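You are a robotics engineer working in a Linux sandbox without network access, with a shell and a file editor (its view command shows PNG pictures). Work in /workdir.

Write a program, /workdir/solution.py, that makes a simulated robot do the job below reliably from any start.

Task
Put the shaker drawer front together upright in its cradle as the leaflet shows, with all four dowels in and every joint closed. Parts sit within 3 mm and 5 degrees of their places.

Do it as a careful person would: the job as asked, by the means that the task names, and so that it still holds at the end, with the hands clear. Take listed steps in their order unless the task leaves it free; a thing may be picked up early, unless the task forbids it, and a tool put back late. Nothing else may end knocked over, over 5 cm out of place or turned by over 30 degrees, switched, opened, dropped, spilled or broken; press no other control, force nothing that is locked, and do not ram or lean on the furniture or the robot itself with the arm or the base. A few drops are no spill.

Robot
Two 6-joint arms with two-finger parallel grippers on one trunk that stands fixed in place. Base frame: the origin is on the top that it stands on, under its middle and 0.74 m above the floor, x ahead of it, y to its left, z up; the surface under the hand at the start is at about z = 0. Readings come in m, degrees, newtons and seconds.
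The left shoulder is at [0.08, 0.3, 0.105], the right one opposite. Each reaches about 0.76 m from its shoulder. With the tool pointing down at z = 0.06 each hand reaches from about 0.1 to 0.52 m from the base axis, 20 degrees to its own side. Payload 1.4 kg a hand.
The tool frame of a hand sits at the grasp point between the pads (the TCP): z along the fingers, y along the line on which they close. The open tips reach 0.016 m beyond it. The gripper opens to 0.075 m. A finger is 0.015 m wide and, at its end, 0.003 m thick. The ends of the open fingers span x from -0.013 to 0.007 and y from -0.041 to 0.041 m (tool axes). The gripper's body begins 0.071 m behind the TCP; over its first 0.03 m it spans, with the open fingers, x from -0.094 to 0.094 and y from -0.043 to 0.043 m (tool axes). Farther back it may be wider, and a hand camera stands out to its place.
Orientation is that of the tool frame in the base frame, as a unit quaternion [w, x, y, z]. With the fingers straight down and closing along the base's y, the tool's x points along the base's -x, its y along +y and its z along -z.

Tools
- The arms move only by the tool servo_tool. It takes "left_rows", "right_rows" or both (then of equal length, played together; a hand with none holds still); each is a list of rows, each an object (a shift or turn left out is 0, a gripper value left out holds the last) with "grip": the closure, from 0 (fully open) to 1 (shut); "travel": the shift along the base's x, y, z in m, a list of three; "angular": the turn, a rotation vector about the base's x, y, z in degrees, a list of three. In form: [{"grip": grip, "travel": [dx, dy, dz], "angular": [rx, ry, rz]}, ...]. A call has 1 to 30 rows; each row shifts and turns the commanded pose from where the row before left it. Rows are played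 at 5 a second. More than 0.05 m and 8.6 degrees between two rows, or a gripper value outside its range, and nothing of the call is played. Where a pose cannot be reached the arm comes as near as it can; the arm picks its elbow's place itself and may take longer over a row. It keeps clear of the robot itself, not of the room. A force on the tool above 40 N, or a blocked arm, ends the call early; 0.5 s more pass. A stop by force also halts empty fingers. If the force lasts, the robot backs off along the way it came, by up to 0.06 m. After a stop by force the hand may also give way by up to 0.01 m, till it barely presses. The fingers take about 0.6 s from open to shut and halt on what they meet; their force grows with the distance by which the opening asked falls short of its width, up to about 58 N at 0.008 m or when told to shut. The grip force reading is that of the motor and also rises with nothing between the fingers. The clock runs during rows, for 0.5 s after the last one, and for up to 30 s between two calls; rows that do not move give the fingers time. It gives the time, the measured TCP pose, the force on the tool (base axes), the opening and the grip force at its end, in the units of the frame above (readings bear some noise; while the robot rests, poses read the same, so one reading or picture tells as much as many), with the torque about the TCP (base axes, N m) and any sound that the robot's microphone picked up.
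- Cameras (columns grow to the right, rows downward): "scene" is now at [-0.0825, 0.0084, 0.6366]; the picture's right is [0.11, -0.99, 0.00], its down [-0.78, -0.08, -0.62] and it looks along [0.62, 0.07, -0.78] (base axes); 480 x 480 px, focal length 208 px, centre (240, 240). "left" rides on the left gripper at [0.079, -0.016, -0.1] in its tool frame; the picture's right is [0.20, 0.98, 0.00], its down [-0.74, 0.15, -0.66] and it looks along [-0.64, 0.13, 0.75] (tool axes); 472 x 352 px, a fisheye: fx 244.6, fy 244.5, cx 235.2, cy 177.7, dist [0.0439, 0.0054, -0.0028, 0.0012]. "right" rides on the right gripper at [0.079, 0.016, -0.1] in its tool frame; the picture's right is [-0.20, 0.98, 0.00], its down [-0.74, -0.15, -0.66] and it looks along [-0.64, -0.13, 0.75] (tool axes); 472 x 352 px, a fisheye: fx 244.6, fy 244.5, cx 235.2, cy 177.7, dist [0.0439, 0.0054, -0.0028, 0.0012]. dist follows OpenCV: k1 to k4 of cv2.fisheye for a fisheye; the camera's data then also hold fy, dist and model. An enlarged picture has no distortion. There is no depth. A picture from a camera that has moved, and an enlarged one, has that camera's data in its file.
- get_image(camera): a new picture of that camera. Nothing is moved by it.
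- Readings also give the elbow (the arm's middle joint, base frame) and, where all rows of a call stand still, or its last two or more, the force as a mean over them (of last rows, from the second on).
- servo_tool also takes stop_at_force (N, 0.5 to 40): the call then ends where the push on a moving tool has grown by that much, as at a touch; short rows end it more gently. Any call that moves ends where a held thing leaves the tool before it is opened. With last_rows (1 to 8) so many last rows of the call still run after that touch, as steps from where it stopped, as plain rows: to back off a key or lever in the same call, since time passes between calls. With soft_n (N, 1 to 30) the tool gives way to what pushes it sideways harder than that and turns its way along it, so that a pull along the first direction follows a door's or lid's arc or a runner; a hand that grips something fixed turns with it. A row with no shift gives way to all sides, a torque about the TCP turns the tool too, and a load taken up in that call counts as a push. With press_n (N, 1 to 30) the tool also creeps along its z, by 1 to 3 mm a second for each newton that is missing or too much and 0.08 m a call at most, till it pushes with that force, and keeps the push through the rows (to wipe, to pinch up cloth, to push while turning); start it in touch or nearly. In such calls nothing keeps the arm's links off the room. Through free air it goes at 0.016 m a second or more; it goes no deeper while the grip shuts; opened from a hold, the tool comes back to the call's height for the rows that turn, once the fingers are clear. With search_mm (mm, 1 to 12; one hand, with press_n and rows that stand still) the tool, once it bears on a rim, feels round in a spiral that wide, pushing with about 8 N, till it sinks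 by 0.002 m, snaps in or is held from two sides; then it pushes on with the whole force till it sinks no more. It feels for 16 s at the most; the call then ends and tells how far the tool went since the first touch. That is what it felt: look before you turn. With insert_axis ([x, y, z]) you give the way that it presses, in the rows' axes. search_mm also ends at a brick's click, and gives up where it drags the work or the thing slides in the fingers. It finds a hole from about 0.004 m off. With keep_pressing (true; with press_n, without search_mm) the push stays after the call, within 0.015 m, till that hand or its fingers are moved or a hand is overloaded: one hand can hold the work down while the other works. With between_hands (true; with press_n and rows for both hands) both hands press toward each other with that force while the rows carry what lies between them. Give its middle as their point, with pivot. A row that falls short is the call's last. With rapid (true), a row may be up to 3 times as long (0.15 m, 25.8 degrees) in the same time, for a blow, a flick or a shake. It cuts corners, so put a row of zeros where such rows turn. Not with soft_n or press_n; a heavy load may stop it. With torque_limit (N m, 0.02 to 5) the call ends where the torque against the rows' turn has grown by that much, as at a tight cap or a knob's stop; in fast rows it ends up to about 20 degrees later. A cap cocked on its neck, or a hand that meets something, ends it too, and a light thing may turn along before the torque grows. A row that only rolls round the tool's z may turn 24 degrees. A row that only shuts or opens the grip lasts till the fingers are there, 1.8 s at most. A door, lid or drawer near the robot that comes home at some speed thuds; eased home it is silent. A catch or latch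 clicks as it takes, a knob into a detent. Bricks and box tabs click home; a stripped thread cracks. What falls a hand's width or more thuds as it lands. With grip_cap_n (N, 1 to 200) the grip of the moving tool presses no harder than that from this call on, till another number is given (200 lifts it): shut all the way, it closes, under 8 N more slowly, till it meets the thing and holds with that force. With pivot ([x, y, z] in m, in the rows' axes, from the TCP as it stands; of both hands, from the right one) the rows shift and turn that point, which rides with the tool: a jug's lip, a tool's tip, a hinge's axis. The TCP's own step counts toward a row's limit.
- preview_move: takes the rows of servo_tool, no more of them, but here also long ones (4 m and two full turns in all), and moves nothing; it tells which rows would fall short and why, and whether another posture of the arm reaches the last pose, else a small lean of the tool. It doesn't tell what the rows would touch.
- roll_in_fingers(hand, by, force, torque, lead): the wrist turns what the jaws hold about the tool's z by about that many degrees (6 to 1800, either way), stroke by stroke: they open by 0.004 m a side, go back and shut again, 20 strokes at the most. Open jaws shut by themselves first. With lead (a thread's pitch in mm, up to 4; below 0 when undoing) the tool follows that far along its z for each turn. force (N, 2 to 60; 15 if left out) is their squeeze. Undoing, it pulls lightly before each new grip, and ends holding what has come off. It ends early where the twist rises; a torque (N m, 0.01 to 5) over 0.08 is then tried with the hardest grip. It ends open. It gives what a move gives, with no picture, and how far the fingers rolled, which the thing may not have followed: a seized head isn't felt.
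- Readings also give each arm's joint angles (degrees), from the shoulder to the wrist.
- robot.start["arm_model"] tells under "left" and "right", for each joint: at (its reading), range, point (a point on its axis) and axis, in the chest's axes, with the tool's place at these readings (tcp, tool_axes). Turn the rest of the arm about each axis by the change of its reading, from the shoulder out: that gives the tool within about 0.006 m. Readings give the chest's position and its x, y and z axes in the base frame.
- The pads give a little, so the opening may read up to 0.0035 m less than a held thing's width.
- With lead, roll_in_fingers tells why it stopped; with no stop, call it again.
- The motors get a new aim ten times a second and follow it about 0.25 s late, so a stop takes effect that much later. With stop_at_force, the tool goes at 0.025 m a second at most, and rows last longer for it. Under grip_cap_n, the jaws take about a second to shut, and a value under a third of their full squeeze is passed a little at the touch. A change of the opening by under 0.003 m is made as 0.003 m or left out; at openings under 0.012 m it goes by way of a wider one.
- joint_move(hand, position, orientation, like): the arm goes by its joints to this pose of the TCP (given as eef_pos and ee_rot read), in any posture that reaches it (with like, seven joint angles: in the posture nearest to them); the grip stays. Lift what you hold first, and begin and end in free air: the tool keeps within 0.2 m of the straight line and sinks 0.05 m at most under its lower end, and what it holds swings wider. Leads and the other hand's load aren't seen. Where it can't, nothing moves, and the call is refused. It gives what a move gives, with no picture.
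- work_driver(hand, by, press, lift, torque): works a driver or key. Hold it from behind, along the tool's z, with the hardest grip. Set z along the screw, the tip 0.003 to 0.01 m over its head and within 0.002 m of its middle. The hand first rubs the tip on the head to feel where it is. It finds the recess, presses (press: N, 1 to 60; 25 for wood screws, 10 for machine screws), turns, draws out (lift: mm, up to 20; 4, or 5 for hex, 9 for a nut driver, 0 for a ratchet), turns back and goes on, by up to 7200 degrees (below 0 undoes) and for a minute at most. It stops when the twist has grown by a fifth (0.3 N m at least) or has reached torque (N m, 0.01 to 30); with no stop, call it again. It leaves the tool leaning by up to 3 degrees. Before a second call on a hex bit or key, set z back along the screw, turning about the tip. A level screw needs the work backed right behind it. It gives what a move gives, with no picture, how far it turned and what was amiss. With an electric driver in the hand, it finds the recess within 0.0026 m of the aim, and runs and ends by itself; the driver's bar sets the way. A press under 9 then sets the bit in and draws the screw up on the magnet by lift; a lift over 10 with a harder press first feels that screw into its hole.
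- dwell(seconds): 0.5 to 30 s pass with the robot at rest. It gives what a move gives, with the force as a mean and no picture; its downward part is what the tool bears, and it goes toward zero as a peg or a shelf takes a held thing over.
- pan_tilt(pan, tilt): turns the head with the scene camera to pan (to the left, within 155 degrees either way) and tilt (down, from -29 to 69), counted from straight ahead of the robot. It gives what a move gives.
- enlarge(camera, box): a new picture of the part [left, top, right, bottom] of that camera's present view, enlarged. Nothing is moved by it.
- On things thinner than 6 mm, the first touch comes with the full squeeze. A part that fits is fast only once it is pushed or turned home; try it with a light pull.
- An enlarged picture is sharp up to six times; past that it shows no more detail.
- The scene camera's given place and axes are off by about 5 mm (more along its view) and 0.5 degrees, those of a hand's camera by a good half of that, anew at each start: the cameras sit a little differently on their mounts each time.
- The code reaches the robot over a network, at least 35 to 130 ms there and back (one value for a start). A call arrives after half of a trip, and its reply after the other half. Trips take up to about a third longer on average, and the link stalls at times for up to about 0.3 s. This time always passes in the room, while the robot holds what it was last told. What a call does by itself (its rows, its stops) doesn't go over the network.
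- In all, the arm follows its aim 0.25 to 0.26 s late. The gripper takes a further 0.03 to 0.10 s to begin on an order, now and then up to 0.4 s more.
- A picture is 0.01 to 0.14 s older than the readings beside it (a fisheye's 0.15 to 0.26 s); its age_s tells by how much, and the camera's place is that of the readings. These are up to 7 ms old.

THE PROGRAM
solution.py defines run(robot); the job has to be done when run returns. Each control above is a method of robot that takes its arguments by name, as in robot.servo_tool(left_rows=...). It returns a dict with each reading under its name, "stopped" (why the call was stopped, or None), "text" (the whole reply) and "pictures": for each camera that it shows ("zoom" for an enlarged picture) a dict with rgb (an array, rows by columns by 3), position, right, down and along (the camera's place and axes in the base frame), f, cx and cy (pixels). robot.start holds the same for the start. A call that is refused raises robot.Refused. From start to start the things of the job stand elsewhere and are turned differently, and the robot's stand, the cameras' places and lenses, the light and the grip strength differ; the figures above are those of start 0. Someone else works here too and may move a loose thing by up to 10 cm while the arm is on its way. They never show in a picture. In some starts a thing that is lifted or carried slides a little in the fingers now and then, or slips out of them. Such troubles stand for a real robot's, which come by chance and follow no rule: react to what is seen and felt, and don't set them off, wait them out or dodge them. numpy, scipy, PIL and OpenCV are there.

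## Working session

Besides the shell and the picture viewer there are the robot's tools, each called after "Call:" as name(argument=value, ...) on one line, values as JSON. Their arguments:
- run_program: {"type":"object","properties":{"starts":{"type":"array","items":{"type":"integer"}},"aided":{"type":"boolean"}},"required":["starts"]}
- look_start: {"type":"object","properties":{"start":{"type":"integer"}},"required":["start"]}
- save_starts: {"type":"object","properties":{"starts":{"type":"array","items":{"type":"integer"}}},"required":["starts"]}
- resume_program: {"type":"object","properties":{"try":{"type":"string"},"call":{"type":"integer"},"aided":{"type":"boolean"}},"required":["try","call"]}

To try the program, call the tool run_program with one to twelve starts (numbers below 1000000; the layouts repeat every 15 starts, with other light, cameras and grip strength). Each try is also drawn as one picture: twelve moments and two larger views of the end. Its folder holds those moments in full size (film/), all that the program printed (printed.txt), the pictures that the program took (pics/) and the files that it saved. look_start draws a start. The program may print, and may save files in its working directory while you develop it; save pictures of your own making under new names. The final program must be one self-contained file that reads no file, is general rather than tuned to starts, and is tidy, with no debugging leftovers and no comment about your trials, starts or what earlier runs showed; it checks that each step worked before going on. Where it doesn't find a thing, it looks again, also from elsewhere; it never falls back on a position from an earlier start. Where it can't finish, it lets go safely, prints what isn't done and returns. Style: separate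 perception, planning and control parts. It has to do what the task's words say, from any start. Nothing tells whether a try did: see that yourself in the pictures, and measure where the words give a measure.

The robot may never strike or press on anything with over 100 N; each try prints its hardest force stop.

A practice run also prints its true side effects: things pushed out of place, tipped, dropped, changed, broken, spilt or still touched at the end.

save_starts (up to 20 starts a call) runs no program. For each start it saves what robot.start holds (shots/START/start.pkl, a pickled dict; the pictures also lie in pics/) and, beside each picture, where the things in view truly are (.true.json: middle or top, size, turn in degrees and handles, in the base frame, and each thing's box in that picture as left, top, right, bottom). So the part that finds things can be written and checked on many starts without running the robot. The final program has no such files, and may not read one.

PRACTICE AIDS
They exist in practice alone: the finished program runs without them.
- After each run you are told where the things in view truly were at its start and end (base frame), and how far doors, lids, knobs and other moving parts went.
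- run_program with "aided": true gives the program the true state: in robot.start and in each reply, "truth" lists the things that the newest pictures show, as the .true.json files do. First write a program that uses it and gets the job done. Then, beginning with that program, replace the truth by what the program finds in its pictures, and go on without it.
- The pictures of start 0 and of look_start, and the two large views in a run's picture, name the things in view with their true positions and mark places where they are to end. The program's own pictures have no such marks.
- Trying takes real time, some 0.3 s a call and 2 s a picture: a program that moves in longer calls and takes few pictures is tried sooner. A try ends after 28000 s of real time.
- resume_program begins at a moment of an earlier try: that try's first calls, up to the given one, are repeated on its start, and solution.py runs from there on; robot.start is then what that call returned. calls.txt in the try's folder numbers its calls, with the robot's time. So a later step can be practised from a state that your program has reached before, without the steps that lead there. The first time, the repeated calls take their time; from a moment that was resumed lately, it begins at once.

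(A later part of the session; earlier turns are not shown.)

```bash
cd /workdir; sed -n 1,118p src/b_edges.py; cat dev/surveys.py
```

```text
from a_geometry import *
# ======================================================================================
# Perception: pictures, and fitting the drawings to the edges in them
# ======================================================================================

# A tint is log red/green, log blue/green and, with little weight, log brightness. These are the
# tints of each material's upright and level faces, less that of the table.
TINTS = {"table": ((0.0, 0.0, -0.08), (0.0, 0.0, 0.0)),
         "wood": ((0.28, -0.17, 0.0), (0.21, -0.05, 0.12)),
         "brown": ((0.38, -0.18, -0.14), (0.38, -0.13, -0.03)),
         "dowel": ((0.51, -0.37, -0.06), (0.38, -0.18, 0.08)),
         "panel": ((0.18, 0.06, -0.04), (0.17, 0.06, 0.05)),
         "paper": ((0.16, 0.06, 0.06), (0.16, 0.06, 0.11)),
         "robot": ((0.17, 0.08, -0.2), (0.17, 0.08, -0.15)),
         "room": ((0.17, 0.06, 0.03), (0.17, 0.06, 0.03))}
MATERIALS = list(TINTS)
TINT_TABLE = np.array(list(TINTS.values()))
CLEAR_CUT = 0.09  # the least change of tint by which an edge is known from a shadow
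TABLE, ROBOT, ROOM = (MATERIALS.index(name) for name in ("table", "robot", "room"))


class Frame:
    """A pose that a fit may change."""

    def __init__(self, T):
        self.T = np.array(T)


class Body:
    """A shape that rides on a frame."""

    def __init__(self, name, shape, frame, offset=None):
        self.name, self.shape, self.frame = name, shape, frame
        self.offset = np.eye(4) if offset is None else offset

    @property
    def T(self):
        return self.frame.T @ self.offset

    def corners(self):
        return transform(self.T, self.shape.corners)


class Picture:
    """An image with its lens model; `frame` is the pose of the camera that took it."""

    def __init__(self, data, frame=None):
        self.rgb = np.asarray(data["rgb"])
        self.height, self.width = self.rgb.shape[:2]
        self.focal = np.array([data["f"], data.get("fy", data["f"])], float)
        self.fisheye = np.array(data["dist"], float) if data.get("model") == "fisheye" else None
        self.centre = np.array([data["cx"], data["cy"]], float)
        axes = np.array([data["right"], data["down"], data["along"]], float).T
        self.given = pose(Rotation.from_matrix(axes).as_matrix(), data["position"])
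        self.frame = frame or Frame(self.given)
        self._smoothed = {}

    def _bend(self, angle):
        return angle * np.polyval(np.r_[self.fisheye[::-1], 1.0], angle ** 2)

    def pixels(self, local):
        """Pixel coordinates of points in the camera's own axes."""
        if self.fisheye is None:
            return self.centre + self.focal * local[..., :2] / np.maximum(local[..., 2:], 1e-4)
        across = np.maximum(np.linalg.norm(local[..., :2], axis=-1, keepdims=True), 1e-9)
        return self.centre + self.focal * local[..., :2] / across * self._bend(np.arctan2(across, local[..., 2:]))

    def project(self, points):
        return self.pixels(transform(inverse(self.frame.T), points))

    def rays(self, pixels):
        """Unit directions, in the world's axes, that the pixels look along."""
        xy = (pixels - self.centre) / self.focal
        if self.fisheye is None:
            local = unit(np.c_[xy, np.ones(len(xy))])
        else:
            bent = np.maximum(np.linalg.norm(xy, axis=1, keepdims=True), 1e-9)
            angle = bent.copy()
            for _ in range(6):
                angle *= bent / self._bend(angle)
            local = np.c_[xy / bent * np.sin(angle), np.cos(angle)]
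        return local @ self.frame.T[:3, :3].T

    def contains(self, pixels, border=0.0):
        return np.all((pixels > border) & (pixels < np.array([self.width, self.height]) - border), axis=-1)

    def colours(self, pixels, blur=0.7):
        """Smoothed colour at the pixels (any leading shape)."""
        if blur not in self._smoothed:
            self._smoothed[blur] = cv2.GaussianBlur(self.rgb.astype(np.float32), (0, 0), blur)
        at = (pixels - 0.5).astype(np.float32)
        at = at.reshape(len(at), -1, 2)
        found = cv2.remap(self._smoothed[blur], at[..., 0], at[..., 1], cv2.INTER_CUBIC,
                          borderMode=cv2.BORDER_REPLICATE)
        return np.maximum(found, 0).reshape(pixels.shape[:-1] + (3,))


def tint_of(colours):
    logs = np.log(colours + 6.0)
    return np.stack([logs[..., 0] - logs[..., 1], logs[..., 2] - logs[..., 1], 0.2 * logs[..., 1]], -1)


def cast(origin, directions, bodies):
    """What each ray meets first: distance, material, surface normal and index of the body."""
    count = len(directions)
    distance, material, owner = np.full(count, 9.0), np.full(count, ROOM), np.full(count, -1)
    normal = np.tile(UP, (count, 1))
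    for index, body in enumerate(bodies):
        T = body.T
        start, along = transform(inverse(T), origin), directions @ T[:3, :3]
        for solid in body.shape.solids:
            to_centre = solid.centre - start
            near = np.flatnonzero(to_centre @ to_centre - (along @ to_centre) ** 2 < solid.radius ** 2)
            if not len(near):
                continue
            slope = along[near] @ solid.planes[:, :3].T
            slope[np.abs(slope) < 1e-12] = 1e-12
            reach = -(solid.planes[:, :3] @ start + solid.planes[:, 3]) / slope
"""offline surveys of all layouts -> dev/jobs/S.pkl"""
import os; os.environ['OMP_NUM_THREADS']='1'; os.environ['OPENBLAS_NUM_THREADS']='1'
import harness as H, pickle, glob, sys, time
from i_job import *
from data import true_bodies
class Fake:
    def __init__(s,S):
        s.start=pickle.load(open(f'/workdir/shots/{S}/start.pkl','rb')); s.L=[l[3] for l in pickle.load(open(glob.glob(f'/workdir/runs/00[89]_start{S}/log.pkl')[0],'rb'))]; s.n=0; s.pics=0
    def get_image(s,**k): return s.L.pop(0) if len(s.L)>1 else s.L[0]
    enlarge=get_image
def make(S):
    f=Fake(S); r=H.Robot(f); job=Job(r); f.L.pop(0); last=f.L.pop(0)
    for a in job.arms: a._absorb(last); a.aim=a.read
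    t=time.time(); job.eyes.survey(); s=f'{S} {time.time()-t:.0f}s '; tb=true_bodies(S)
    for th in job.world.things():
        c=[b for b in tb if b.shape is th.shape]
        if c and th.shape is not LEAFLET:
            b=min(c,key=lambda b:np.linalg.norm(b.T[:3,3]-th.T[:3,3])); e=(th.T[:3,3]-b.T[:3,3])*1000
            if th.support is None: s+=f'{th.name[:3]} {e[0]:.0f},{e[1]:.0f},{(heading(th.T)-heading(b.T)+np.pi/2)%np.pi/DEG-90:.0f}° | '
            if th.shape is RAIL and b.T[2,2]*th.T[2,2]<0 or th.shape is STILE and b.T[:3,0]@th.T[:3,0]<0: s+=f' WRONG {th.name} '
        if th.seen<.6: s+=f' ?{th.name}:{th.seen:.2f} '
    s+=' MISSING '+str([t.name for t in job.world.everything if not t.frame])
    print(s,flush=True); os.makedirs('jobs',exist_ok=True); H.dump(job,f'jobs/{S}.pkl')
if __name__=='__main__':
    for S in sys.argv[1:]: make(int(S))
```

```bash
cd /workdir; cat src/e_space.py src/f_plans.py
```

```text
from d_world import *
# ======================================================================================
# Planning: free space and paths through it
# ======================================================================================

PARKED = np.radians([0, -35, 95, 15, 0, 0])
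LINKS = [Shape([box((-r, r), (-r, r), (-r, length + r), "robot")]) for r, length in ((42, 264), (38, 252), (45, 74))]
ARM_FOOT = Shape([box((-48, 48), (-48, 48), (0, 140), "robot"), box((-40, 40), (-100, 100), (0, 8), "robot")])
POLE = Shape([box((-25, 25), (-25, 25), (0, 700), "robot"), box((-50, 50), (-50, 50), (0, 60), "robot")])
STALK = Shape([box((-15, 70), (-22, 22), (-140, -112), "robot"), box((62, 96), (-32, 32), (-120, -83), "robot")])
NOTICED = 0.04  # clearances beyond this are all alike


def gripper_bodies(tool, opening):
    """The gripper as bodies on the tool's frame."""
    fingers = [Body("finger", FINGERS[side], tool, shift(y=side * opening / 2)) for side in SIDES]
    return fingers + [Body("palm", PALM, tool), Body("camera", STALK, tool)]


def link_bodies(chain, q):
    """The links of an arm between its foot and its gripper."""
    pitches = (q[1], q[1] + q[2] - chain.elbow_kink, q[1:4].sum())
    return [Body("link", shape, Frame(pose(about(2, q[0]) @ about(1, pitch), place)))
            for shape, pitch, place in zip(LINKS, pitches, chain.joints_at(q))]


def tool_spheres(opening, camera):
    """Centres and radii of spheres that cover the gripper, in the tool's axes."""
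    fingers = np.vstack([FINGERS[side].skin(0.012) + [0, side * opening / 2, 0] for side in SIDES])
    palm = np.array(list(itertools.product((-75, -40, -5), (-28, 0, 28), (-85,)))) * MM
    motor = np.array([(-44, 0, z) for z in (-115, -145)]) * MM
    stalk = np.linspace(motor[1], camera, 6)[2:-1]
    groups = ((fingers, np.clip(-0.08 * fingers[:, 2], 1 * MM, 4 * MM)), (palm, 0.026), (motor, 0.038),
              (stalk, 0.013), (camera[None], 0.022))
    return np.vstack([g for g, _ in groups]), np.concatenate([np.broadcast_to(r, len(g)) for g, r in groups])


class Obstacles:
    """Bodies as sets of boxes, and perhaps the table, for telling how far spheres are from them."""

    def __init__(self, bodies, table=None):
        self.table, self.bodies = table, []
        for body in bodies:
            corners = body.corners()
            boxes = [(s.centre, s.half) for s in body.shape.solids]
            self.bodies.append((corners.min(0), corners.max(0), inverse(body.T), *map(np.array, zip(*boxes))))

    def gaps(self, centres, radii):
        """The least gap for each row of spheres."""
        gaps = np.full(centres.shape[:2], NOTICED)
        if self.table is not None:
            beyond = np.maximum(self.table[0, 1] - centres[..., 1], centres[..., 1] - self.table[1, 1])
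            gaps = np.minimum(gaps, np.minimum(centres[..., 2] + 2 * MM, 0.08 - beyond) - radii)
        flat, reach = centres.reshape(-1, 3), np.broadcast_to(radii, gaps.shape).reshape(-1)
        low, high, gaps = flat - (reach + NOTICED)[:, None], flat + (reach + NOTICED)[:, None], gaps.reshape(-1)
        lowest, highest = low.min(0), high.max(0)
        for body_low, body_high, to_body, middles, halves in self.bodies:
            if (lowest < body_high).all() and (highest > body_low).all():
                near = np.flatnonzero((low < body_high).all(1) & (high > body_low).all(1))
                out = np.abs(transform(to_body, flat[near])[:, None] - middles) - halves
                distance = np.linalg.norm(np.maximum(out, 0), axis=2) + np.minimum(out.max(2), 0)
                gaps[near] = np.minimum(gaps[near], distance.min(1) - reach[near])
        return gaps.reshape(centres.shape[:2]).min(1)


class Space:
    """Tells how clear one arm, with its gripper and load, is of the things around it."""

    def __init__(self, chain, spheres, obstacles):
        self.chain, self.obstacles = chain, obstacles
        self.centres, self.radii = spheres

    def clearance(self, q):
        """The least gap in each of the postures q."""
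        tool, joints = placed(self.chain.forward(q), self.centres), self.chain.joints_at(q)
        share = np.linspace(0, 1, 7)[:, None]
        arm = np.concatenate([joints[:, i, None] * (1 - share) + joints[:, i + 1, None] * share for i in (0, 1)], 1)
        outward = (about(2, q[:, 0]) @ about(1, q[:, 1:4].sum(1)))[:, :, 0]
        wrist = np.stack([joints[:, 3], joints[:, 3] - 0.06 * outward], 1)
        foot = np.broadcast_to(self.chain.base * np.array([[1, 1, 0.3], [1, 1, 0.8]]), (len(q), 2, 3))
        own = np.concatenate([foot, arm[:, :11]], 1)
        squares = (tool ** 2).sum(2)[:, :, None] + (own ** 2).sum(2)[:, None] - 2 * tool @ own.transpose(0, 2, 1)
        to_own = (np.sqrt(np.maximum(squares.min(2), 0)) - self.radii).min(1) - 0.048
        return np.minimum.reduce([to_own, self.obstacles.gaps(tool, self.radii),
                                  self.obstacles.gaps(np.concatenate([arm[:, 3:], wrist], 1), 0.045)])


def joint_line(a, b, step=2 * DEG):
    return np.linspace(a, b, 2 + int(np.abs(b - a).max() / step))


class PathFinder:
    """Joint paths that keep a wide berth, except near their ends, where less may be all there is."""

    def __init__(self, space, start, goal, berth, random):
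        self.space, self.chain, self.ends, self.berth = space, space.chain, np.array([start, goal]), berth
        self.end_gaps = np.minimum(space.clearance(self.ends), berth) - 3 * MM
        self.end_margins = np.minimum(self.chain.margin(self.ends), 2 * DEG) - 0.5 * DEG
        self.random = random

    def is_free(self, a, b):
        q = joint_line(a, b)
        away = np.abs(q[:, None] - self.ends).max(2)
        if (self.chain.margin(q) < self.end_margins.min()).any():
            return False
        wrists = self.chain.joints_at(q)[:, 3] - self.chain.base
        if (wrists[:, 0] * np.cos(q[:, 0]) + wrists[:, 1] * np.sin(q[:, 0]) < 0.06).any():
            return False
        needed = np.minimum((self.end_gaps + 0.05 * away).min(1), self.berth)
        return all((self.space.clearance(q[part]) >= needed[part]).all()
                   for part in (slice(2, None, 4), slice(None)) if len(q[part]))

    def find(self, tries=400):
        """Grows a tree of postures from either end until they meet. None if they do not."""
        start, goal = self.ends
        if self.is_free(start, goal):
            return [start, goal]
        for via in self._raised_routes():
            route = [start, *via, goal]
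            if all(self.is_free(a, b) for a, b in zip(route, route[1:])):
                return self._shortened(route)
        trees = [[(end, None)] for end in self.ends]
        for attempt in range(tries):
            near = self.ends[attempt % 2] + self.random.normal(0, 0.1 + 0.5 * self.random.random(), 6)
            tip = self._grow(trees[attempt % 2], np.clip(near, self.chain.low, self.chain.high), 25 * DEG)
            joined = tip and self._grow(trees[1 - attempt % 2], tip[0], math.inf)
            if joined:
                first, second = (tip, joined) if attempt % 2 == 0 else (joined, tip)
                return self._shortened(self._branch(first)[::-1] + self._branch(second)[1:])
        return None

    def _raised_routes(self):
        for lift in (10, 20, 35):
            yield [np.clip(q + np.radians([0, -lift, 0, 0, 0, 0]), self.chain.low, self.chain.high) for q in self.ends]

    def _grow(self, tree, toward, stride):
        parent = min(tree, key=lambda node: np.linalg.norm(node[0] - toward))
        q = parent[0] + (toward - parent[0]) * min(1.0, stride / max(np.abs(toward - parent[0]).max(), 1e-9))
        if not self.is_free(parent[0], q):
            return None
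        tree.append((q, parent))
        return tree[-1]

    @staticmethod
    def _branch(node):
        postures = []
        while node:
            postures.append(node[0])
            node = node[1]
        return postures

    def _shortened(self, route):
        kept = [0]
        while kept[-1] < len(route) - 1:
            kept.append(next(i for i in range(len(route) - 1, kept[-1], -1)
                             if i == kept[-1] + 1 or self.is_free(route[kept[-1]], route[i])))
        return [route[i] for i in kept]
from e_space import *
# ======================================================================================
# Planning: the places of the parts
# ======================================================================================

# For each kind of part: the pushes to try while it is held, the push of the fingertips afterwards, both in N,
# the x of the points that are pressed, and the greatest height over its seat at which it counts as home.
Seat = collections.namedtuple("Seat", "pushes press points home")
SEATS = {RAIL: Seat((3, 7, 12), 28, (-150 * MM, 150 * MM), 1.2 * MM),
         STILE: Seat((3, 7, 12, 18), 20, (-16 * MM,), 1.2 * MM),
         MUNTIN: Seat((3, 7, 12), 15, (0.0,), 1.2 * MM),
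         PANEL: Seat((3, 7, 12), 15, (0.0,), 1.5 * MM),
         DOWEL: Seat((13, 19, 26), 32, (0.0,), 0.0)}


def about_point(point, T):
    return pose(None, point) @ T @ pose(None, -point)


def ends_of(shape):
    """Points near the two ends of a part, in its own axes."""
    return np.array([[e * shape.high[0] * 0.85, 0, 0] for e in SIDES])


class Gate:
    """A place where a part on its way down has to enter what takes it, from no more than `play` mm off.

    `aims` lists each slot whose part takes it (None for the cradle) with the x and z of the mouth, in mm.
    The part gets there `height` mm above its seat, `aside` mm along x and tilted by `tilt` degrees about y.
    With a `pivot`, it comes down by turning about a point that many mm along x from the mouth."""

    def __init__(self, aims, height, play, aside=0.0, tilt=0.0, pivot=math.inf, depth=5.0):
        self.takers = [slot for slot, _, _ in aims]
        self.points = np.array([(x, 0, CRADLE_FLOOR + z) for _, x, z in aims]) * MM
        self.height, self.play, self.aside, self.depth = height * MM, play * MM, aside * MM, depth * MM
        self.tilt, self.pivot, self.tries = tilt * DEG, pivot * MM, 0

    def offset(self, above):
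        """What takes the part from its seat to where its tips are this high over the mouths, in the cradle's axes."""
        tilted = about_point(self.points[0], turn(y=self.tilt + above / self.pivot))
        return shift(z=above) @ tilted @ shift(self.aside, 0, self.height)

    def mouths(self, cradle):
        """Where the mouths truly are."""
        return np.array([transform(slot.assembly() if slot else cradle.T, point)
                         for slot, point in zip(self.takers, self.points)])

    def axes(self, cradle, bed):
        """The cradle's axes, moved in the level to fit the true mouths and the bottom rail `bed`."""
        found = transform(inverse(cradle.T), self.mouths(cradle))
        span = found[-1] - found[0] if len(found) > 1 else (inverse(cradle.T) @ bed.assembly())[:3, 0]
        return cradle.T @ flat_pose(*found.mean(0)[:2], math.atan2(span[1], span[0])) @ shift(*-self.points.mean(0)[:2])


class Slot:
    """The place of one part, in the cradle's axes, and the gates through which it has to be aimed on its way.

    The part is clear of everything `clear` mm above the first gate. The last gate, or else `footing`,
    tells where its seat truly is."""

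    def __init__(self, name, shape, x, z, gates, clear=0.0, attitude=np.eye(4), footing=None):
        self.name, self.shape, self.gates, self.clear, self.seat = name, shape, gates, clear * MM, SEATS[shape]
        self.footing = footing or gates[-1]
        self.nominal = shift(x * MM, 0, (CRADLE_FLOOR + z) * MM) @ attitude
        self.part, self.mendings = None, 0

    def assembly(self):
        """The cradle's axes as the part that sits here carries them."""
        return self.part.T @ inverse(self.nominal)


def panel_gates(e, muntin, stile):
    """A panel goes in one corner at a time: first into the muntin's groove, then into the stile's."""
    return [Gate([(muntin, e * 11, 140)], 99, 0.6, aside=e * 1.5, tilt=-e * 7.5, depth=7),
            Gate([(stile, e * 149, 140)], 99, 0.6, tilt=-e * 3.0, pivot=-e * 137)]


def assembly_steps():
    """The slots in the order of the leaflet."""
    names = {-1: "first", 1: "second"}
    bed = Slot("bottom rail", RAIL, 0, 25, [Gate([(None, e * 180, 22) for e in SIDES], 22, 2.5)])
    lower = {e: Slot(f"{names[e]} lower dowel", DOWEL, e * 165, 50, [Gate([(bed, e * 165, 50)], 19, 1.5)])
             for e in SIDES}
    stiles = {e: Slot(f"{names[e]} stile", STILE, e * 165, 95, [Gate([(lower[e], e * 165, 69)], 19, 1.5)], 8,
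                      attitude=HALF_Z if e > 0 else np.eye(4)) for e in SIDES}
    muntin = Slot("muntin", MUNTIN, 0, 95, [Gate([(bed, 0, 50)], 8, 1.2)])
    panels = [Slot(f"{names[e]} panel", PANEL, e * 80, 94.05, panel_gates(e, muntin, stiles[e]), 8,
                   footing=Gate([(bed, e * 80, 50)], 9, 0.6)) for e in SIDES]
    upper = {e: Slot(f"{names[e]} upper dowel", DOWEL, e * 165, 140, [Gate([(stiles[e], e * 165, 140)], 19, 1.5)], 8)
             for e in SIDES}
    top = Slot("top rail", RAIL, 0, 165, [Gate([(upper[e], e * 165, 159) for e in SIDES], 19, 1.5)], attitude=HALF_X)
    return [bed, *lower.values(), *stiles.values(), muntin, *panels, *upper.values(), top]


# ======================================================================================
# Planning: grasps
# ======================================================================================

FLIPS = np.array([np.eye(4), HALF_X, HALF_Y, HALF_Z])
SYMMETRIES = {RAIL: FLIPS[[0, 3]], STILE: FLIPS[:2], MUNTIN: FLIPS, PANEL: FLIPS,
              DOWEL: np.array([turn(z=a * DEG) @ flip for flip in FLIPS[:2] for a in range(0, 360, 10)])}
FULL_OPENING = 75 * MM
FINGER_ROOM = 16 * MM  # by which the fingers open wider than what they take
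PICK_LIFT = 26 * MM
BACK_OFF = 70 * MM  # of a hand from a part that the other hand holds
TIP_EDGES = np.array([[3.0, 0, 10.6], [-8.0, 0, 10.6]]) * MM  # the middles of the edges of the shut fingers' end
STIFFNESS = np.array([80.0, 80.0, 80.0, 10.0, 10.0, 10.0])  # of the joints, in N m a radian


class Grasp:
    """A pose of the tool on a part, the width that it holds, and how unwelcome it is."""

    def __init__(self, T, width, cost=0.0):
        self.T, self.width, self.cost = T, width, cost

    def on(self, flip):
        """The same grasp on the part turned over in a way that leaves it looking the same."""
        return Grasp(flip @ self.T, self.width, self.cost)


def pinches(attitude, points, width, tilts, set_back=(0,), cost=0.0):
    """Grasps from above that close along y, at points (x, z) of the part turned into this attitude."""
    return [Grasp(attitude @ shift(x * MM, 0, z * MM) @ turn(y=math.pi - tilt * DEG) @ shift(z=-back * MM), width * MM,
                  cost + (x / 60) ** 2 + min(((tilt - 15) / 30) ** 2, 2.0 + (tilt - 15) / 60) + 0.4 * back)
            for (x, z), tilt, back in itertools.product(points, range(*tilts, 5), set_back)]


def grasps_of(shape):
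    quarter, upright = turn(z=math.pi / 2), np.eye(4)
    along_rail = range(-100, 101, 20)
    if shape is RAIL:
        grasps = [g for flip in FLIPS[:2] for g in pinches(flip, [(x, 6) for x in along_rail], 19, (-20, 70))]
        grasps += [g for e in SIDES for g in pinches(turn(x=e * math.pi / 2), [(x, 4) for x in along_rail[1::2]], 50,
                                                     (-10, 45), cost=3.0)]
    elif shape is STILE:
        grasps = [g for flip in FLIPS[[0, 3]] for g in pinches(flip @ quarter, [(0, 30)], 50, (-20, 135), (0, 4))
                  + pinches(flip, [(0, 30)], 19, (-20, 135), cost=0.5)]
    elif shape is MUNTIN:
        grasps = (pinches(quarter, [(0, 30)], 40, (-20, 135), (0, 4))
                  + pinches(upright, [(0, 30)], 19, (-20, 135), cost=0.5))
    elif shape is PANEL:
        grasps = pinches(upright, list(itertools.product(range(-56, 57, 14), (42, 30, 18, 6))), 5.8, (-30, 115))
    else:
        grasps = pinches(upright, [(0, 15.5)], 9.5, (-20, 135), (0, 7))
    centres, radii = tool_spheres(0.0, np.array([0.079, 0.0, -0.1]))
    behind = radii > 0.01
    gaps = Obstacles([Body("part", shape, Frame(np.eye(4)))]).gaps(
        placed(np.array([g.T for g in grasps]), centres[behind]), radii[behind])
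    return [grasp for grasp, gap in zip(grasps, gaps) if gap > 4 * MM]


GRASPS = {shape: grasps_of(shape) for shape in SYMMETRIES}


def strain(margins, gaps=NOTICED):
    """How unwelcome postures are that come this near to the joints' limits and to other things."""
    cost = (np.maximum(14 * DEG - margins, 0) / (6 * DEG)) ** 2 + (np.maximum(12 * MM - gaps, 0) / (8 * MM)) ** 2
    return np.where((margins > 2 * DEG) & (gaps > 1 * MM), cost, np.inf)


def reach_costs(chain, camera, obstacles, shape, poses, grasps):
    """For each grasp: the least strain of holding the part in all these poses, and the turn of the part, among
    those that leave it looking the same, for which that holds. Without obstacles, only the joints count."""
    flips = SYMMETRIES[shape]
    q = chain.solve(np.array(poses)[:, None, None] @ flips[:, None] @ np.array([grasp.T for grasp in grasps]))
    margins = chain.margin(q).min(0)
    gaps, widths = np.full(margins.shape, NOTICED), np.array([grasp.width for grasp in grasps])
    for width in set(widths) if obstacles else ():
        chosen = (margins > 2 * DEG) & (widths == width)
        if chosen.any():
            space = Space(chain, tool_spheres(width + FINGER_ROOM, camera), obstacles)
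            gaps[chosen] = np.min([space.clearance(postures[chosen]) for postures in q], axis=0)
    costs = strain(margins, gaps) + 0.1 * (q[0, ..., 4] ** 2 + q[0, ..., 5] ** 2)
    return costs.min(0), flips[costs.argmin(0)]


def eased(chain, T, room=0.5 * DEG):
    """The tool pose T, leaned out from the shoulder as far as the joints need it."""
    out = unit((T[:3, 3] - chain.base) * [1, 1, 0])
    poses = np.array([about_point(T[:3, 3], pose(rotation(np.cross(out, UP) * a * DEG))) @ T for a in range(0, 60, 2)])
    return poses[np.argmax(np.minimum(chain.margin(chain.solve(poses)), room))]
```

```bash
cd /workdir; cat src/f2_planner.py src/g_arms.py
```

```text
from f_plans import *
# ======================================================================================
# Planning: which arm takes which part how
# ======================================================================================

HAND_OVER = 2.5  # the costs of these detours, in the terms of `strain`
SLIDING = 2.0
STOPPING_SHORT = {45 * MM: 2.5, 70 * MM: 6.0, 90 * MM: 10.0}  # letting a part go this high up in its grooves
SLIDE_LIMITS = (38 * MM, 23 * DEG)  # how far from its own place a holder may be left
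MEETING_SPACE = np.array([[0.12, -0.12, 0.16], [0.36, 0.12, 0.36]])


class Planner:
    """Weighs the ways in which the two arms can get a part from where it is to its slot."""

    def __init__(self, world, arms, bed):
        self.world, self.arms, self.bed = world, arms, bed
        self.fixtures = [Body("pole", POLE, Frame(shift(-0.1)))]
        self.random, self.whim = np.random.default_rng(0), 0.0

    def vary(self, costs):
        """With some whim, a plan that has failed is not made again in just the same way."""
        return costs + self.whim * self.random.random(np.shape(costs))

    def free_arms(self):
        return [arm for arm in self.arms if arm.held is None]

    def other(self, arm):
        return self.arms[1 - self.arms.index(arm)]

    def obstacles(self, arm, without=(), other_arm=True):
        bodies = [thing for thing in self.world.things() if thing is not arm.held and thing not in without]
        bodies += self.other(arm).bodies()[0 if other_arm else -1:]
        return Obstacles(bodies + self.fixtures, self.world.table)

    def space(self, arm, without=()):
        return Space(arm.chain, arm.spheres(), self.obstacles(arm, without))

    def seat(self, slot):
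        self.world.things()
        return slot.footing.axes(self.world.cradle, self.bed) @ slot.nominal

    def heights(self, slot, part):
        """How high the two ends of a part are above its seat."""
        seat, ends = self.seat(slot), ends_of(part.shape)
        return (transform(part.T, ends) - transform(seat, ends))[:, 2]

    def off_centre(self, slot, part):
        return abs((inverse(self.seat(slot)) @ part.T)[0, 3])

    def is_home(self, slot):
        is_centred = slot.shape is not MUNTIN or self.off_centre(slot, slot.part) < 2.2 * MM
        return is_centred and self.heights(slot, slot.part).max() < slot.seat.home

    def at_gate(self, slot, gate, above):
        """The pose of a part whose tips are this high over the mouths of a gate."""
        self.world.things()
        axes = gate.axes(self.world.cradle, self.bed)
        rise = np.mean(gate.mouths(self.world.cradle)[:, 2] - transform(axes, gate.points)[:, 2])
        return shift(z=rise) @ axes @ gate.offset(above) @ slot.nominal

    def holding_costs(self, arm, shape, poses, grasps, without=()):
        obstacles = self.obstacles(arm, without, False)
        return reach_costs(arm.chain, arm.camera.relative[:3, 3], obstacles, shape, poses, grasps)

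    def pick_costs(self, arm, part, grasps):
        return self.holding_costs(arm, part.shape, [part.T, shift(z=PICK_LIFT) @ part.T], grasps, [part])

    def place_costs(self, arm, slot, grasps):
        first, last = slot.gates[0], slot.gates[-1]
        way_in = [self.at_gate(slot, first, slot.clear + 6 * MM), self.at_gate(slot, last, 0.0)]
        carried_parts = [other.held for other in self.arms]
        costs, flips = self.holding_costs(arm, slot.shape, [self.seat(slot)] + way_in, grasps, carried_parts)
        for height, extra in STOPPING_SHORT.items():
            if height < last.height and extra < costs.min() + 3:
                poses = [shift(z=height) @ self.seat(slot)] + way_in
                short, short_flips = self.holding_costs(arm, slot.shape, poses, grasps, carried_parts)
                is_better = short + extra < costs
                costs[is_better], flips[is_better] = short[is_better] + extra, short_flips[is_better]
        return costs + [grasp.cost for grasp in grasps], flips

    def prospects(self, slot):
        """For each arm: the cost of placing with each grasp, and that of doing so after handing over."""
        direct = {arm: self.place_costs(arm, slot, GRASPS[slot.shape])[0] for arm in self.arms}
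        return {arm: (direct[arm], HAND_OVER + min(direct[self.other(arm)].min(), HAND_OVER + direct[arm].min()))
                for arm in self.arms}

    @staticmethod
    def onward(prospect, grasps):
        direct, detour = prospect
        return np.minimum(direct, detour + 0.3 * np.array([grasp.cost for grasp in grasps]))

    def loose_parts(self, shape):
        return [part for part in self.world.parts
                if part.shape is shape and part.frame and part.support in [None] + self.world.holders]

    def pick(self, slot, prospects):
        """The cost, the arm, the part and the grasp of the best way to begin; None if there is none."""
        grasps, options = GRASPS[slot.shape], []
        for arm, part in itertools.product(self.arms, self.loose_parts(slot.shape)):
            costs, flips = self.pick_costs(arm, part, grasps)
            costs = self.vary(costs + self.onward(prospects[arm], grasps)) + 5 * (part.seen < UNSEEN)
            best = costs.argmin()
            if np.isfinite(costs[best]):
                options.append((costs[best], arm, part, grasps[best].on(flips[best])))
        return min(options, key=lambda option: option[0], default=None)

    def repick(self, part, goal, without=()):
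        """The arm and the grasp for moving a part from where it stands to a pose nearby; None if there is none."""
        grasps, options = GRASPS[part.shape], []
        poses = [part.T, goal, shift(z=PICK_LIFT / 2) @ part.T]
        for arm in self.free_arms():
            costs, flips = self.holding_costs(arm, part.shape, poses, grasps, [part, *without])
            costs = self.vary(costs + [grasp.cost for grasp in grasps])
            best = costs.argmin()
            if np.isfinite(costs[best]):
                options.append((costs[best], arm, grasps[best].on(flips[best])))
        return min(options, key=lambda option: option[0])[1:] if options else None

    def pressing(self, point, force):
        """The arm, the tool's axes and the point of its shut fingers for pressing down on a point; None if there is none."""
        tilts, yaws = (a.ravel() * DEG for a in np.meshgrid(np.r_[-55:-5:5, 10:60:5], np.arange(0, 360, 10)))
        poses = np.tile(np.eye(4), (len(tilts), 1, 1))
        poses[:, :3, :3] = about(2, yaws) @ about(1, math.pi - tilts)
        tips = TIP_EDGES[(poses[:, 2, 0] > 0).astype(int)]
        poses[:, :3, 3] = point - np.einsum("nij,nj->ni", poses[:, :3, :3], tips)
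        options = []
        for arm in self.free_arms():
            q = arm.chain.solve(np.array([shift(z=above * MM) @ poses for above in (0, 20)]))
            centres, radii = tool_spheres(0.0, arm.camera.relative[:3, 3])
            behind = centres[:, 2] < -5 * MM
            gaps = Space(arm.chain, (centres[behind], radii[behind]), self.obstacles(arm, (), False)).clearance(q[0])
            costs = self.vary(strain(arm.chain.margin(q).min(0), gaps) + (tilts / (30 * DEG)) ** 2 + q[0, :, 4] ** 2)
            for i in np.flatnonzero(np.isfinite(costs)):
                urged = q[0, i] + arm.chain.force_torques(q[0, i], -force * UP, tips[i]) / STIFFNESS
                options.append((costs[i] + strain(arm.chain.margin(urged) + 3 * DEG), arm, poses[i, :3, :3], tips[i]))
        best = min(options, key=lambda option: option[0], default=[math.inf])
        return best[1:] if np.isfinite(best[0]) else None

    def lookout(self, arm, spot):
        """A posture, high over the table, in which the hand's camera looks at a spot; None if there is none."""
        q = self.random.uniform(arm.chain.low + 8 * DEG, arm.chain.high - 8 * DEG, (20000, 6))
        tools = arm.chain.forward(q)
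        cameras = tools @ arm.camera.relative
        misses = np.linalg.norm(cameras[:, :3, 3] + 0.35 * cameras[:, :3, 2] - spot, axis=1) + 0.1 * cameras[:, 2, 2]
        q = q[np.argsort(misses + (arm.chain.margin(q) < 5 * DEG) + (tools[:, 2, 3] < 0.2))[:40]]
        return next(iter(q[self.space(arm).clearance(q) > 30 * MM]), None)

    def resting_place(self, arm):
        """A pose of the tool in which its load lies low, just over a free part of the table; None if there is none."""
        poses = arm.chain.forward(self.random.uniform(arm.chain.low, arm.chain.high, (40000, 6)))
        heights = placed(poses, transform(arm.held.frame.relative, arm.held.shape.corners))[..., 2]
        poses[:, 2, 3] += 3 * MM - heights.min(1)
        q = arm.chain.solve(poses)
        is_unfit = (arm.chain.margin(q) < 8 * DEG) | (poses[:, 0, 3] < 0.1) | (poses[:, 2, 2] > -0.5)
        chosen = np.argsort(np.ptp(heights, axis=1) + is_unfit)[:600]
        space = self.space(arm)
        is_free = space.clearance(q[chosen]) > 1 * MM
        space.obstacles.table = None
        return next(iter(poses[chosen[is_free & (space.clearance(q[chosen]) > 30 * MM)]]), None)

    def better_place(self, holder, prospects):
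        """Where near its home a holder lets its parts be taken best, one for each of the prospects.

        None if no place is worth the sliding."""
        parts = self.world.contents(holder)
        grasps = GRASPS[parts[0].shape]
        onward = [{arm: self.onward(prospect[arm], grasps) for arm in self.arms} for prospect in prospects]

        def cost_at(T):
            costs = np.full((len(parts), len(onward)), 30.0)
            for (row, part), arm in itertools.product(enumerate(parts), self.arms):
                at = T @ part.frame.relative
                picking = reach_costs(arm.chain, None, None, part.shape, [at, shift(z=PICK_LIFT) @ at], grasps)[0]
                costs[row] = np.minimum(costs[row], [(picking + rest[arm]).min() for rest in onward])
            return min(costs[order, range(len(order))].sum() for order in itertools.permutations(range(len(parts))))

        reach, swing = SLIDE_LIMITS
        others = Obstacles([thing for thing in self.world.things() if thing is not holder and thing not in parts]
                           + [arm.bodies()[-1] for arm in self.arms])
        rim, options = holder.shape.skin(0.015), [(cost_at(holder.T) - SLIDING, None)]
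        shifts = [(0, 0)] + [share * reach * np.array([math.cos(a), math.sin(a)])
                             for share in (0.5, 1.0) for a in np.arange(0, 360, 30) * DEG]
        for (x, y), yaw in itertools.product(shifts, np.linspace(-swing, swing, 7)):
            T = shift(x, y) @ holder.home @ turn(z=yaw)
            gaps = others.gaps(placed(np.array([blend(holder.T, T, share) for share in (0, 0.5, 1)]), rim), 0.0)
            if gaps[1:].min() > min(gaps[0], 12 * MM):
                options.append((cost_at(T) + 0.4 * (math.hypot(x, y) / reach) ** 2 + 0.4 * (yaw / swing) ** 2, T))
        return min(options, key=lambda option: option[0])[1]

    def meeting(self, giver, costs):
        """A posture in which the giver can hand its part over, and the grasp, cheap by `costs`, to take it with."""
        taker, part = self.other(giver), giver.held
        options = self._second_grasps(giver, costs)
        poses = np.tile(np.eye(4), (20000, 1, 1))
        poses[:, :3, :3] = Rotation.random(len(poses), random_state=0).as_matrix()
        poses[:, :3, 3] = self.random.uniform(*MEETING_SPACE, (len(poses), 3))
        poses = poses @ inverse(part.frame.relative)
        backs = np.array([shift(z=-back) for back in (0, BACK_OFF, 1.5 * BACK_OFF)])
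        giving = giver.chain.solve(poses @ backs[:2, None])
        chosen = np.flatnonzero(giver.chain.margin(giving).min(0) > 10 * DEG)
        chosen = chosen[Space(giver.chain, giver.spheres(), self.obstacles(giver, (), False)).clearance(giving[0, chosen])
                        > 30 * MM]
        if not options or not len(chosen):
            return None
        giving, poses = giving[:, chosen], poses[chosen]
        targets = (poses @ part.frame.relative)[:, None] @ np.array([grasp.T for grasp in options])
        taking = taker.chain.solve(targets @ backs[:, None, None])
        total = (strain(taker.chain.margin(taking).min(0)) + [grasp.cost for grasp in options]
                 + (strain(giver.chain.margin(giving).min(0)) + poses[:, 2, 2] + 5 * poses[:, 2, 3])[:, None]
                 + targets[..., 2, 2])
        bodies = [thing for thing in self.world.things() if thing is not part] + self.fixtures + giver.bodies()[-1:]
        spheres = tool_spheres(FULL_OPENING, taker.camera.relative[:3, 3])
        for row, column in zip(*np.unravel_index(np.argsort(total, axis=None)[:300], total.shape)):
            obstacles = Obstacles(bodies + link_bodies(giver.chain, giving[0, row]), self.world.table)
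            if np.isfinite(total[row, column]) and Space(taker.chain, spheres, obstacles).clearance(
                    taking[:, row, column]).min() > 25 * MM:
                return giving[0, row], options[column]
        return None

    def _second_grasps(self, giver, costs):
        """Grasps, with their costs, for which the giver's fingers leave room."""
        part = giver.held
        grasps = [Grasp(flip @ grasp.T, grasp.width, cost) for cost, grasp in zip(costs, GRASPS[part.shape])
                  if cost < costs.min() + 6 for flip in SYMMETRIES[part.shape]]
        grasps = [grasps[i] for i in self.random.permutation(len(grasps))[:1200]]
        if not grasps:
            return []
        gripper = Obstacles(gripper_bodies(Frame(np.eye(4)), giver.opening + FINGER_ROOM))
        centres, radii = tool_spheres(grasps[0].width + FINGER_ROOM, self.other(giver).camera.relative[:3, 3])
        poses = part.frame.relative @ np.array([grasp.T for grasp in grasps])
        apart = [poses] + [moved for back in (BACK_OFF / 2, BACK_OFF) for moved in (poses @ shift(z=-back), shift(z=back) @ poses)]
        gaps = np.min([gripper.gaps(placed(moved, centres), radii) for moved in apart], axis=0)
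        for grasp, crowding in zip(grasps, strain(np.inf, gaps / 2)):
            grasp.cost += crowding
        return sorted((grasp for grasp in grasps if np.isfinite(grasp.cost)), key=lambda grasp: grasp.cost)[:60]
from f2_planner import *
# ======================================================================================
# Control: the arms
# ======================================================================================

BLOCKED = 9.0  # an upward force, in N, that the joints' friction does not explain
ROW_SHIFT, ROW_TURN = 48 * MM, 8.3 * DEG  # the most that one row may hold


class Setback(Exception):
    """A step did not go as planned and has to be taken up again."""


class Stopped(Setback):
    """The robot ended a move early."""


class Dropped(Setback):
    """A part has left the fingers."""

    def __init__(self, part):
        super().__init__(f"a {part.name} slipped out of the fingers")
        self.part = part


def read_pose(reply, hand):
    w, x, y, z = reply[hand + "_ee_rot"]
    return pose(Rotation.from_quat([x, y, z, w]).as_matrix(), reply[hand + "_eef_pos"])


class Arm:
    """One arm: its readings, the pose that it was last told, where it truly is and what it holds."""

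    def __init__(self, robot, hand):
        start = robot.start
        self.robot, self.hand, self.lead = robot, hand, np.zeros(6)
        self.held, self.held_width, self.is_shut = None, 0.0, False
        nominal = Chain(start["arm_model"][hand], np.array(start["chest position"]))
        self.aim = read_pose(start, hand)
        self.tool = ToolPlacement(nominal, nominal.solve(self.aim))
        self.lens = Picture(start["pictures"][hand])
        self.camera = Placement(inverse(self.aim) @ self.lens.given, spread(2.8, 0.3), spread(0.01, 0.003), self.tool)
        self.lens.frame = self.camera
        self._absorb(start)

    @property
    def chain(self):
        return self.tool.chain

    @property
    def T(self):
        return self.tool.predict()

    def posture(self):
        return self.tool.q + self.tool.joint_errors(self.tool.q)

    def _absorb(self, reply):
        self.read = read_pose(reply, self.hand)
        self.tool.moved_to(self.tool.nominal.solve(self.read))
        self.opening, self.force = reply[self.hand + "_grip_width"], np.array(reply[self.hand + "_force"])

    def bodies(self):
        """The arm as bodies; the first two are its fingers and the last is its foot."""
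        self.tool.predict()
        foot = Body("foot", ARM_FOOT, Frame(pose(None, self.chain.base * [1, 1, 0])))
        return gripper_bodies(self.tool, self.opening) + link_bodies(self.chain, self.posture()) + [foot]

    def spheres(self):
        """Spheres that cover the gripper and its load, in the tool's axes."""
        centres, radii = tool_spheres(self.opening, self.camera.relative[:3, 3])
        if self.held is None:
            return centres, radii
        load = transform(self.held.frame.relative, self.held.shape.skin(0.015))
        return np.vstack([centres, load]), np.r_[radii, np.full(len(load), 1 * MM)]

    def play(self, aims, grip=None, still_rows=3):
        """Tells the arm these poses, in the terms of its readings, one a row, and lets it come to rest."""
        poses = [self.aim]
        for aim in list(aims) + [aims[-1]] * still_rows:
            start, step = poses[-1], step_between(poses[-1], aim)
            count = 1 + int(max(np.linalg.norm(step[:3]) / ROW_SHIFT, np.linalg.norm(step[3:]) / ROW_TURN))
            poses += [nudged(start, step * k / count) for k in range(1, count)] + [aim]
        for first in range(0, len(poses) - 1, 30):
            self._play_call(poses[first:first + 31], {} if grip is None else {"grip": grip})

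    def _play_call(self, poses, grip):
        rows = [{"travel": (after[:3, 3] - before[:3, 3]).tolist(),
                 "angular": np.degrees(rotation_vector(after[:3, :3] @ before[:3, :3].T)).tolist(), **grip}
                for before, after in zip(poses, poses[1:])]
        reply = self.robot.servo_tool(**{self.hand + "_rows": rows})
        self._absorb(reply)
        self.aim = poses[-1]
        if reply["stopped"]:
            self.aim, self.tool.push = self.read, 0.0
        if self.held and self.opening < self.held_width - 2.5 * MM:
            part, self.held = self.held, None
            raise Dropped(part)
        if reply["stopped"]:
            raise Stopped(f"the {self.hand} arm was stopped: {reply['stopped']}")

    def told(self):
        return self.tool.nominal.solve(self.aim)

    def follow(self, route, pace=1.0):
        """Runs through joint readings, evenly and with a gentle start and end."""
        nominal = self.tool.nominal
        q = np.vstack([joint_line(a, b, 1 * DEG) for a, b in zip([self.told(), *route], route)])
        poses = nominal.forward(q)
        turns = np.linalg.norm(rotation_vector(poses[:-1, :3, :3].transpose(0, 2, 1) @ poses[1:, :3, :3]), axis=1)
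        shifts = np.linalg.norm(np.diff(poses[:, :3, 3], axis=0), axis=1)
        joints = np.abs(np.diff(q, axis=0)).max(1)
        lengths = np.r_[0, np.cumsum(np.maximum.reduce([shifts / 0.035, turns / (6.5 * DEG), joints / (7 * DEG)]))]
        count = math.ceil(lengths[-1] / pace) + 2
        speeds = np.minimum(np.minimum(np.arange(count), np.arange(count)[::-1]) + 1.0, 3.0)
        stations = np.cumsum(speeds) / speeds.sum() * lengths[-1]
        self.play(nominal.forward(np.stack([np.interp(stations, lengths, joint) for joint in q.T], 1)))

    def readings_at(self, T):
        return self.tool.readings_for(self.chain.solve(T))

    def glide(self, T, pace=0.3):
        """Moves the tool along a straight line, with the command as far ahead of the joints as it is now."""
        start, lead = self.T, self.told() - self.tool.q
        count = 1 + int(np.linalg.norm(T[:3, 3] - start[:3, 3]) / (10 * MM))
        poses = [eased(self.chain, blend(start, T, k / count)) for k in range(1, count + 1)]
        self.follow([self.readings_at(between) + lead for between in poses], pace)

    def withdraw(self, way, pace=0.2):
        """Shifts the tool by this much, and makes up for what the joints' friction has held back."""
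        goal = pose(None, way) @ self.T
        for _ in range(3):
            if (goal[:3, 3] - self.T[:3, 3]) @ unit(way) > 4 * MM:
                self.glide(goal, pace)

    @contextlib.contextmanager
    def ready_to_withdraw(self, way):
        """Gets the tool clear by this shift if what is done meanwhile meets with a setback."""
        try:
            yield
        except Setback:
            self.bear_down([self.T], 0.0)
            if self.is_shut and self.held is None:
                self.open_to(self.opening + FINGER_ROOM)
            self.withdraw(way)
            raise

    def is_blocked(self):
        return self.force[2] > BLOCKED

    def misses(self, T, points):
        """How far points, given in the tool's axes, are from where they are with the tool at T."""
        return transform(self.T, points) - transform(T, points)

    def steer(self, T, points=np.zeros((1, 3)), tolerance=0.3 * MM, tries=6):
        """Urges the joints through their friction until the points stand as they do with the tool at T.

        Small errors of height and lean are left alone, as undoing them would turn the friction round."""
        for attempt in range(tries + 1):
            misses, pivot = self.misses(T, points), transform(self.T, points.mean(0))
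            step, twist = -misses.mean(0), rotation_vector(T[:3, :3] @ self.T[:3, :3].T)
            step[2] *= abs(step[2]) > 1.5 * MM
            twist[:2] *= np.linalg.norm(twist[:2]) > 0.6 * DEG
            miss = np.linalg.norm(misses[:, :2], axis=1).max()
            if self.is_blocked():
                return
            if attempt == tries or (miss < tolerance and not step[2] and not twist[:2].any()):
                self.lead = self.told() - self.tool.q
                return
            self.glide(pose(rotation(twist), pivot + step) @ pose(None, -pivot) @ self.T)

    def pushing(self, T, force, point=(0.0, 0.0, 0.0)):
        """How far each joint is to be told beyond its place for a point of the tool to push with a force."""
        return self.chain.force_torques(self.readings_at(T), force, point) / STIFFNESS

    def bear_down(self, poses, force, pace=0.25, point=(0.0, 0.0, 0.0)):
        """Goes through the tool poses with the lead that it had in free air, pushing down with this force, in N."""
        self.tool.loosen(abs(force - self.tool.push) / 10)
        self.tool.push = force
        with contextlib.suppress(Stopped):
            self.follow([self.readings_at(T) + self.lead + self.pushing(T, -force * UP, point) for T in poses], pace)

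    def rock(self, T, points, force):
        """Keeps up the push at T while two points of the tool are pushed to and fro, out of step with each other."""
        steady = self.readings_at(T) + self.lead + self.pushing(T, -self.tool.push * UP)
        beats = np.arange(27)[:, None]
        swell = np.minimum(1.0, np.minimum(beats + 1, beats[::-1]) / 5)
        q = steady + swell * sum(np.sin(2 * math.pi * beats / period) * self.pushing(T, force, point)
                                 for point, period in zip(points, (9, 13)))
        with contextlib.suppress(Stopped):
            self.play(self.tool.nominal.forward(q))

    def open_to(self, width):
        self.held, self.is_shut = None, False
        self.play([self.aim], 1 - min(width / FULL_OPENING, 1.0))

    def shut(self):
        self.is_shut = True
        self.play([self.aim], 1.0, 4)

    def grasp(self, known):
        """How the part is held now, at the cost of the most similar of the known grasps."""
        T = inverse(self.held.frame.relative)
        differences = SYMMETRIES[self.held.shape][:, None] @ np.array([grasp.T for grasp in known]) - T
        nearest = np.linalg.norm(differences * [1, 1, 1, 30], axis=(2, 3)).min(0).argmin()
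        return Grasp(T, known[nearest].width, known[nearest].cost)

    def take(self, part):
        part.ride_on(self)
        self.held, self.held_width = part, self.opening
        self.tool.loosen(0.7)
```

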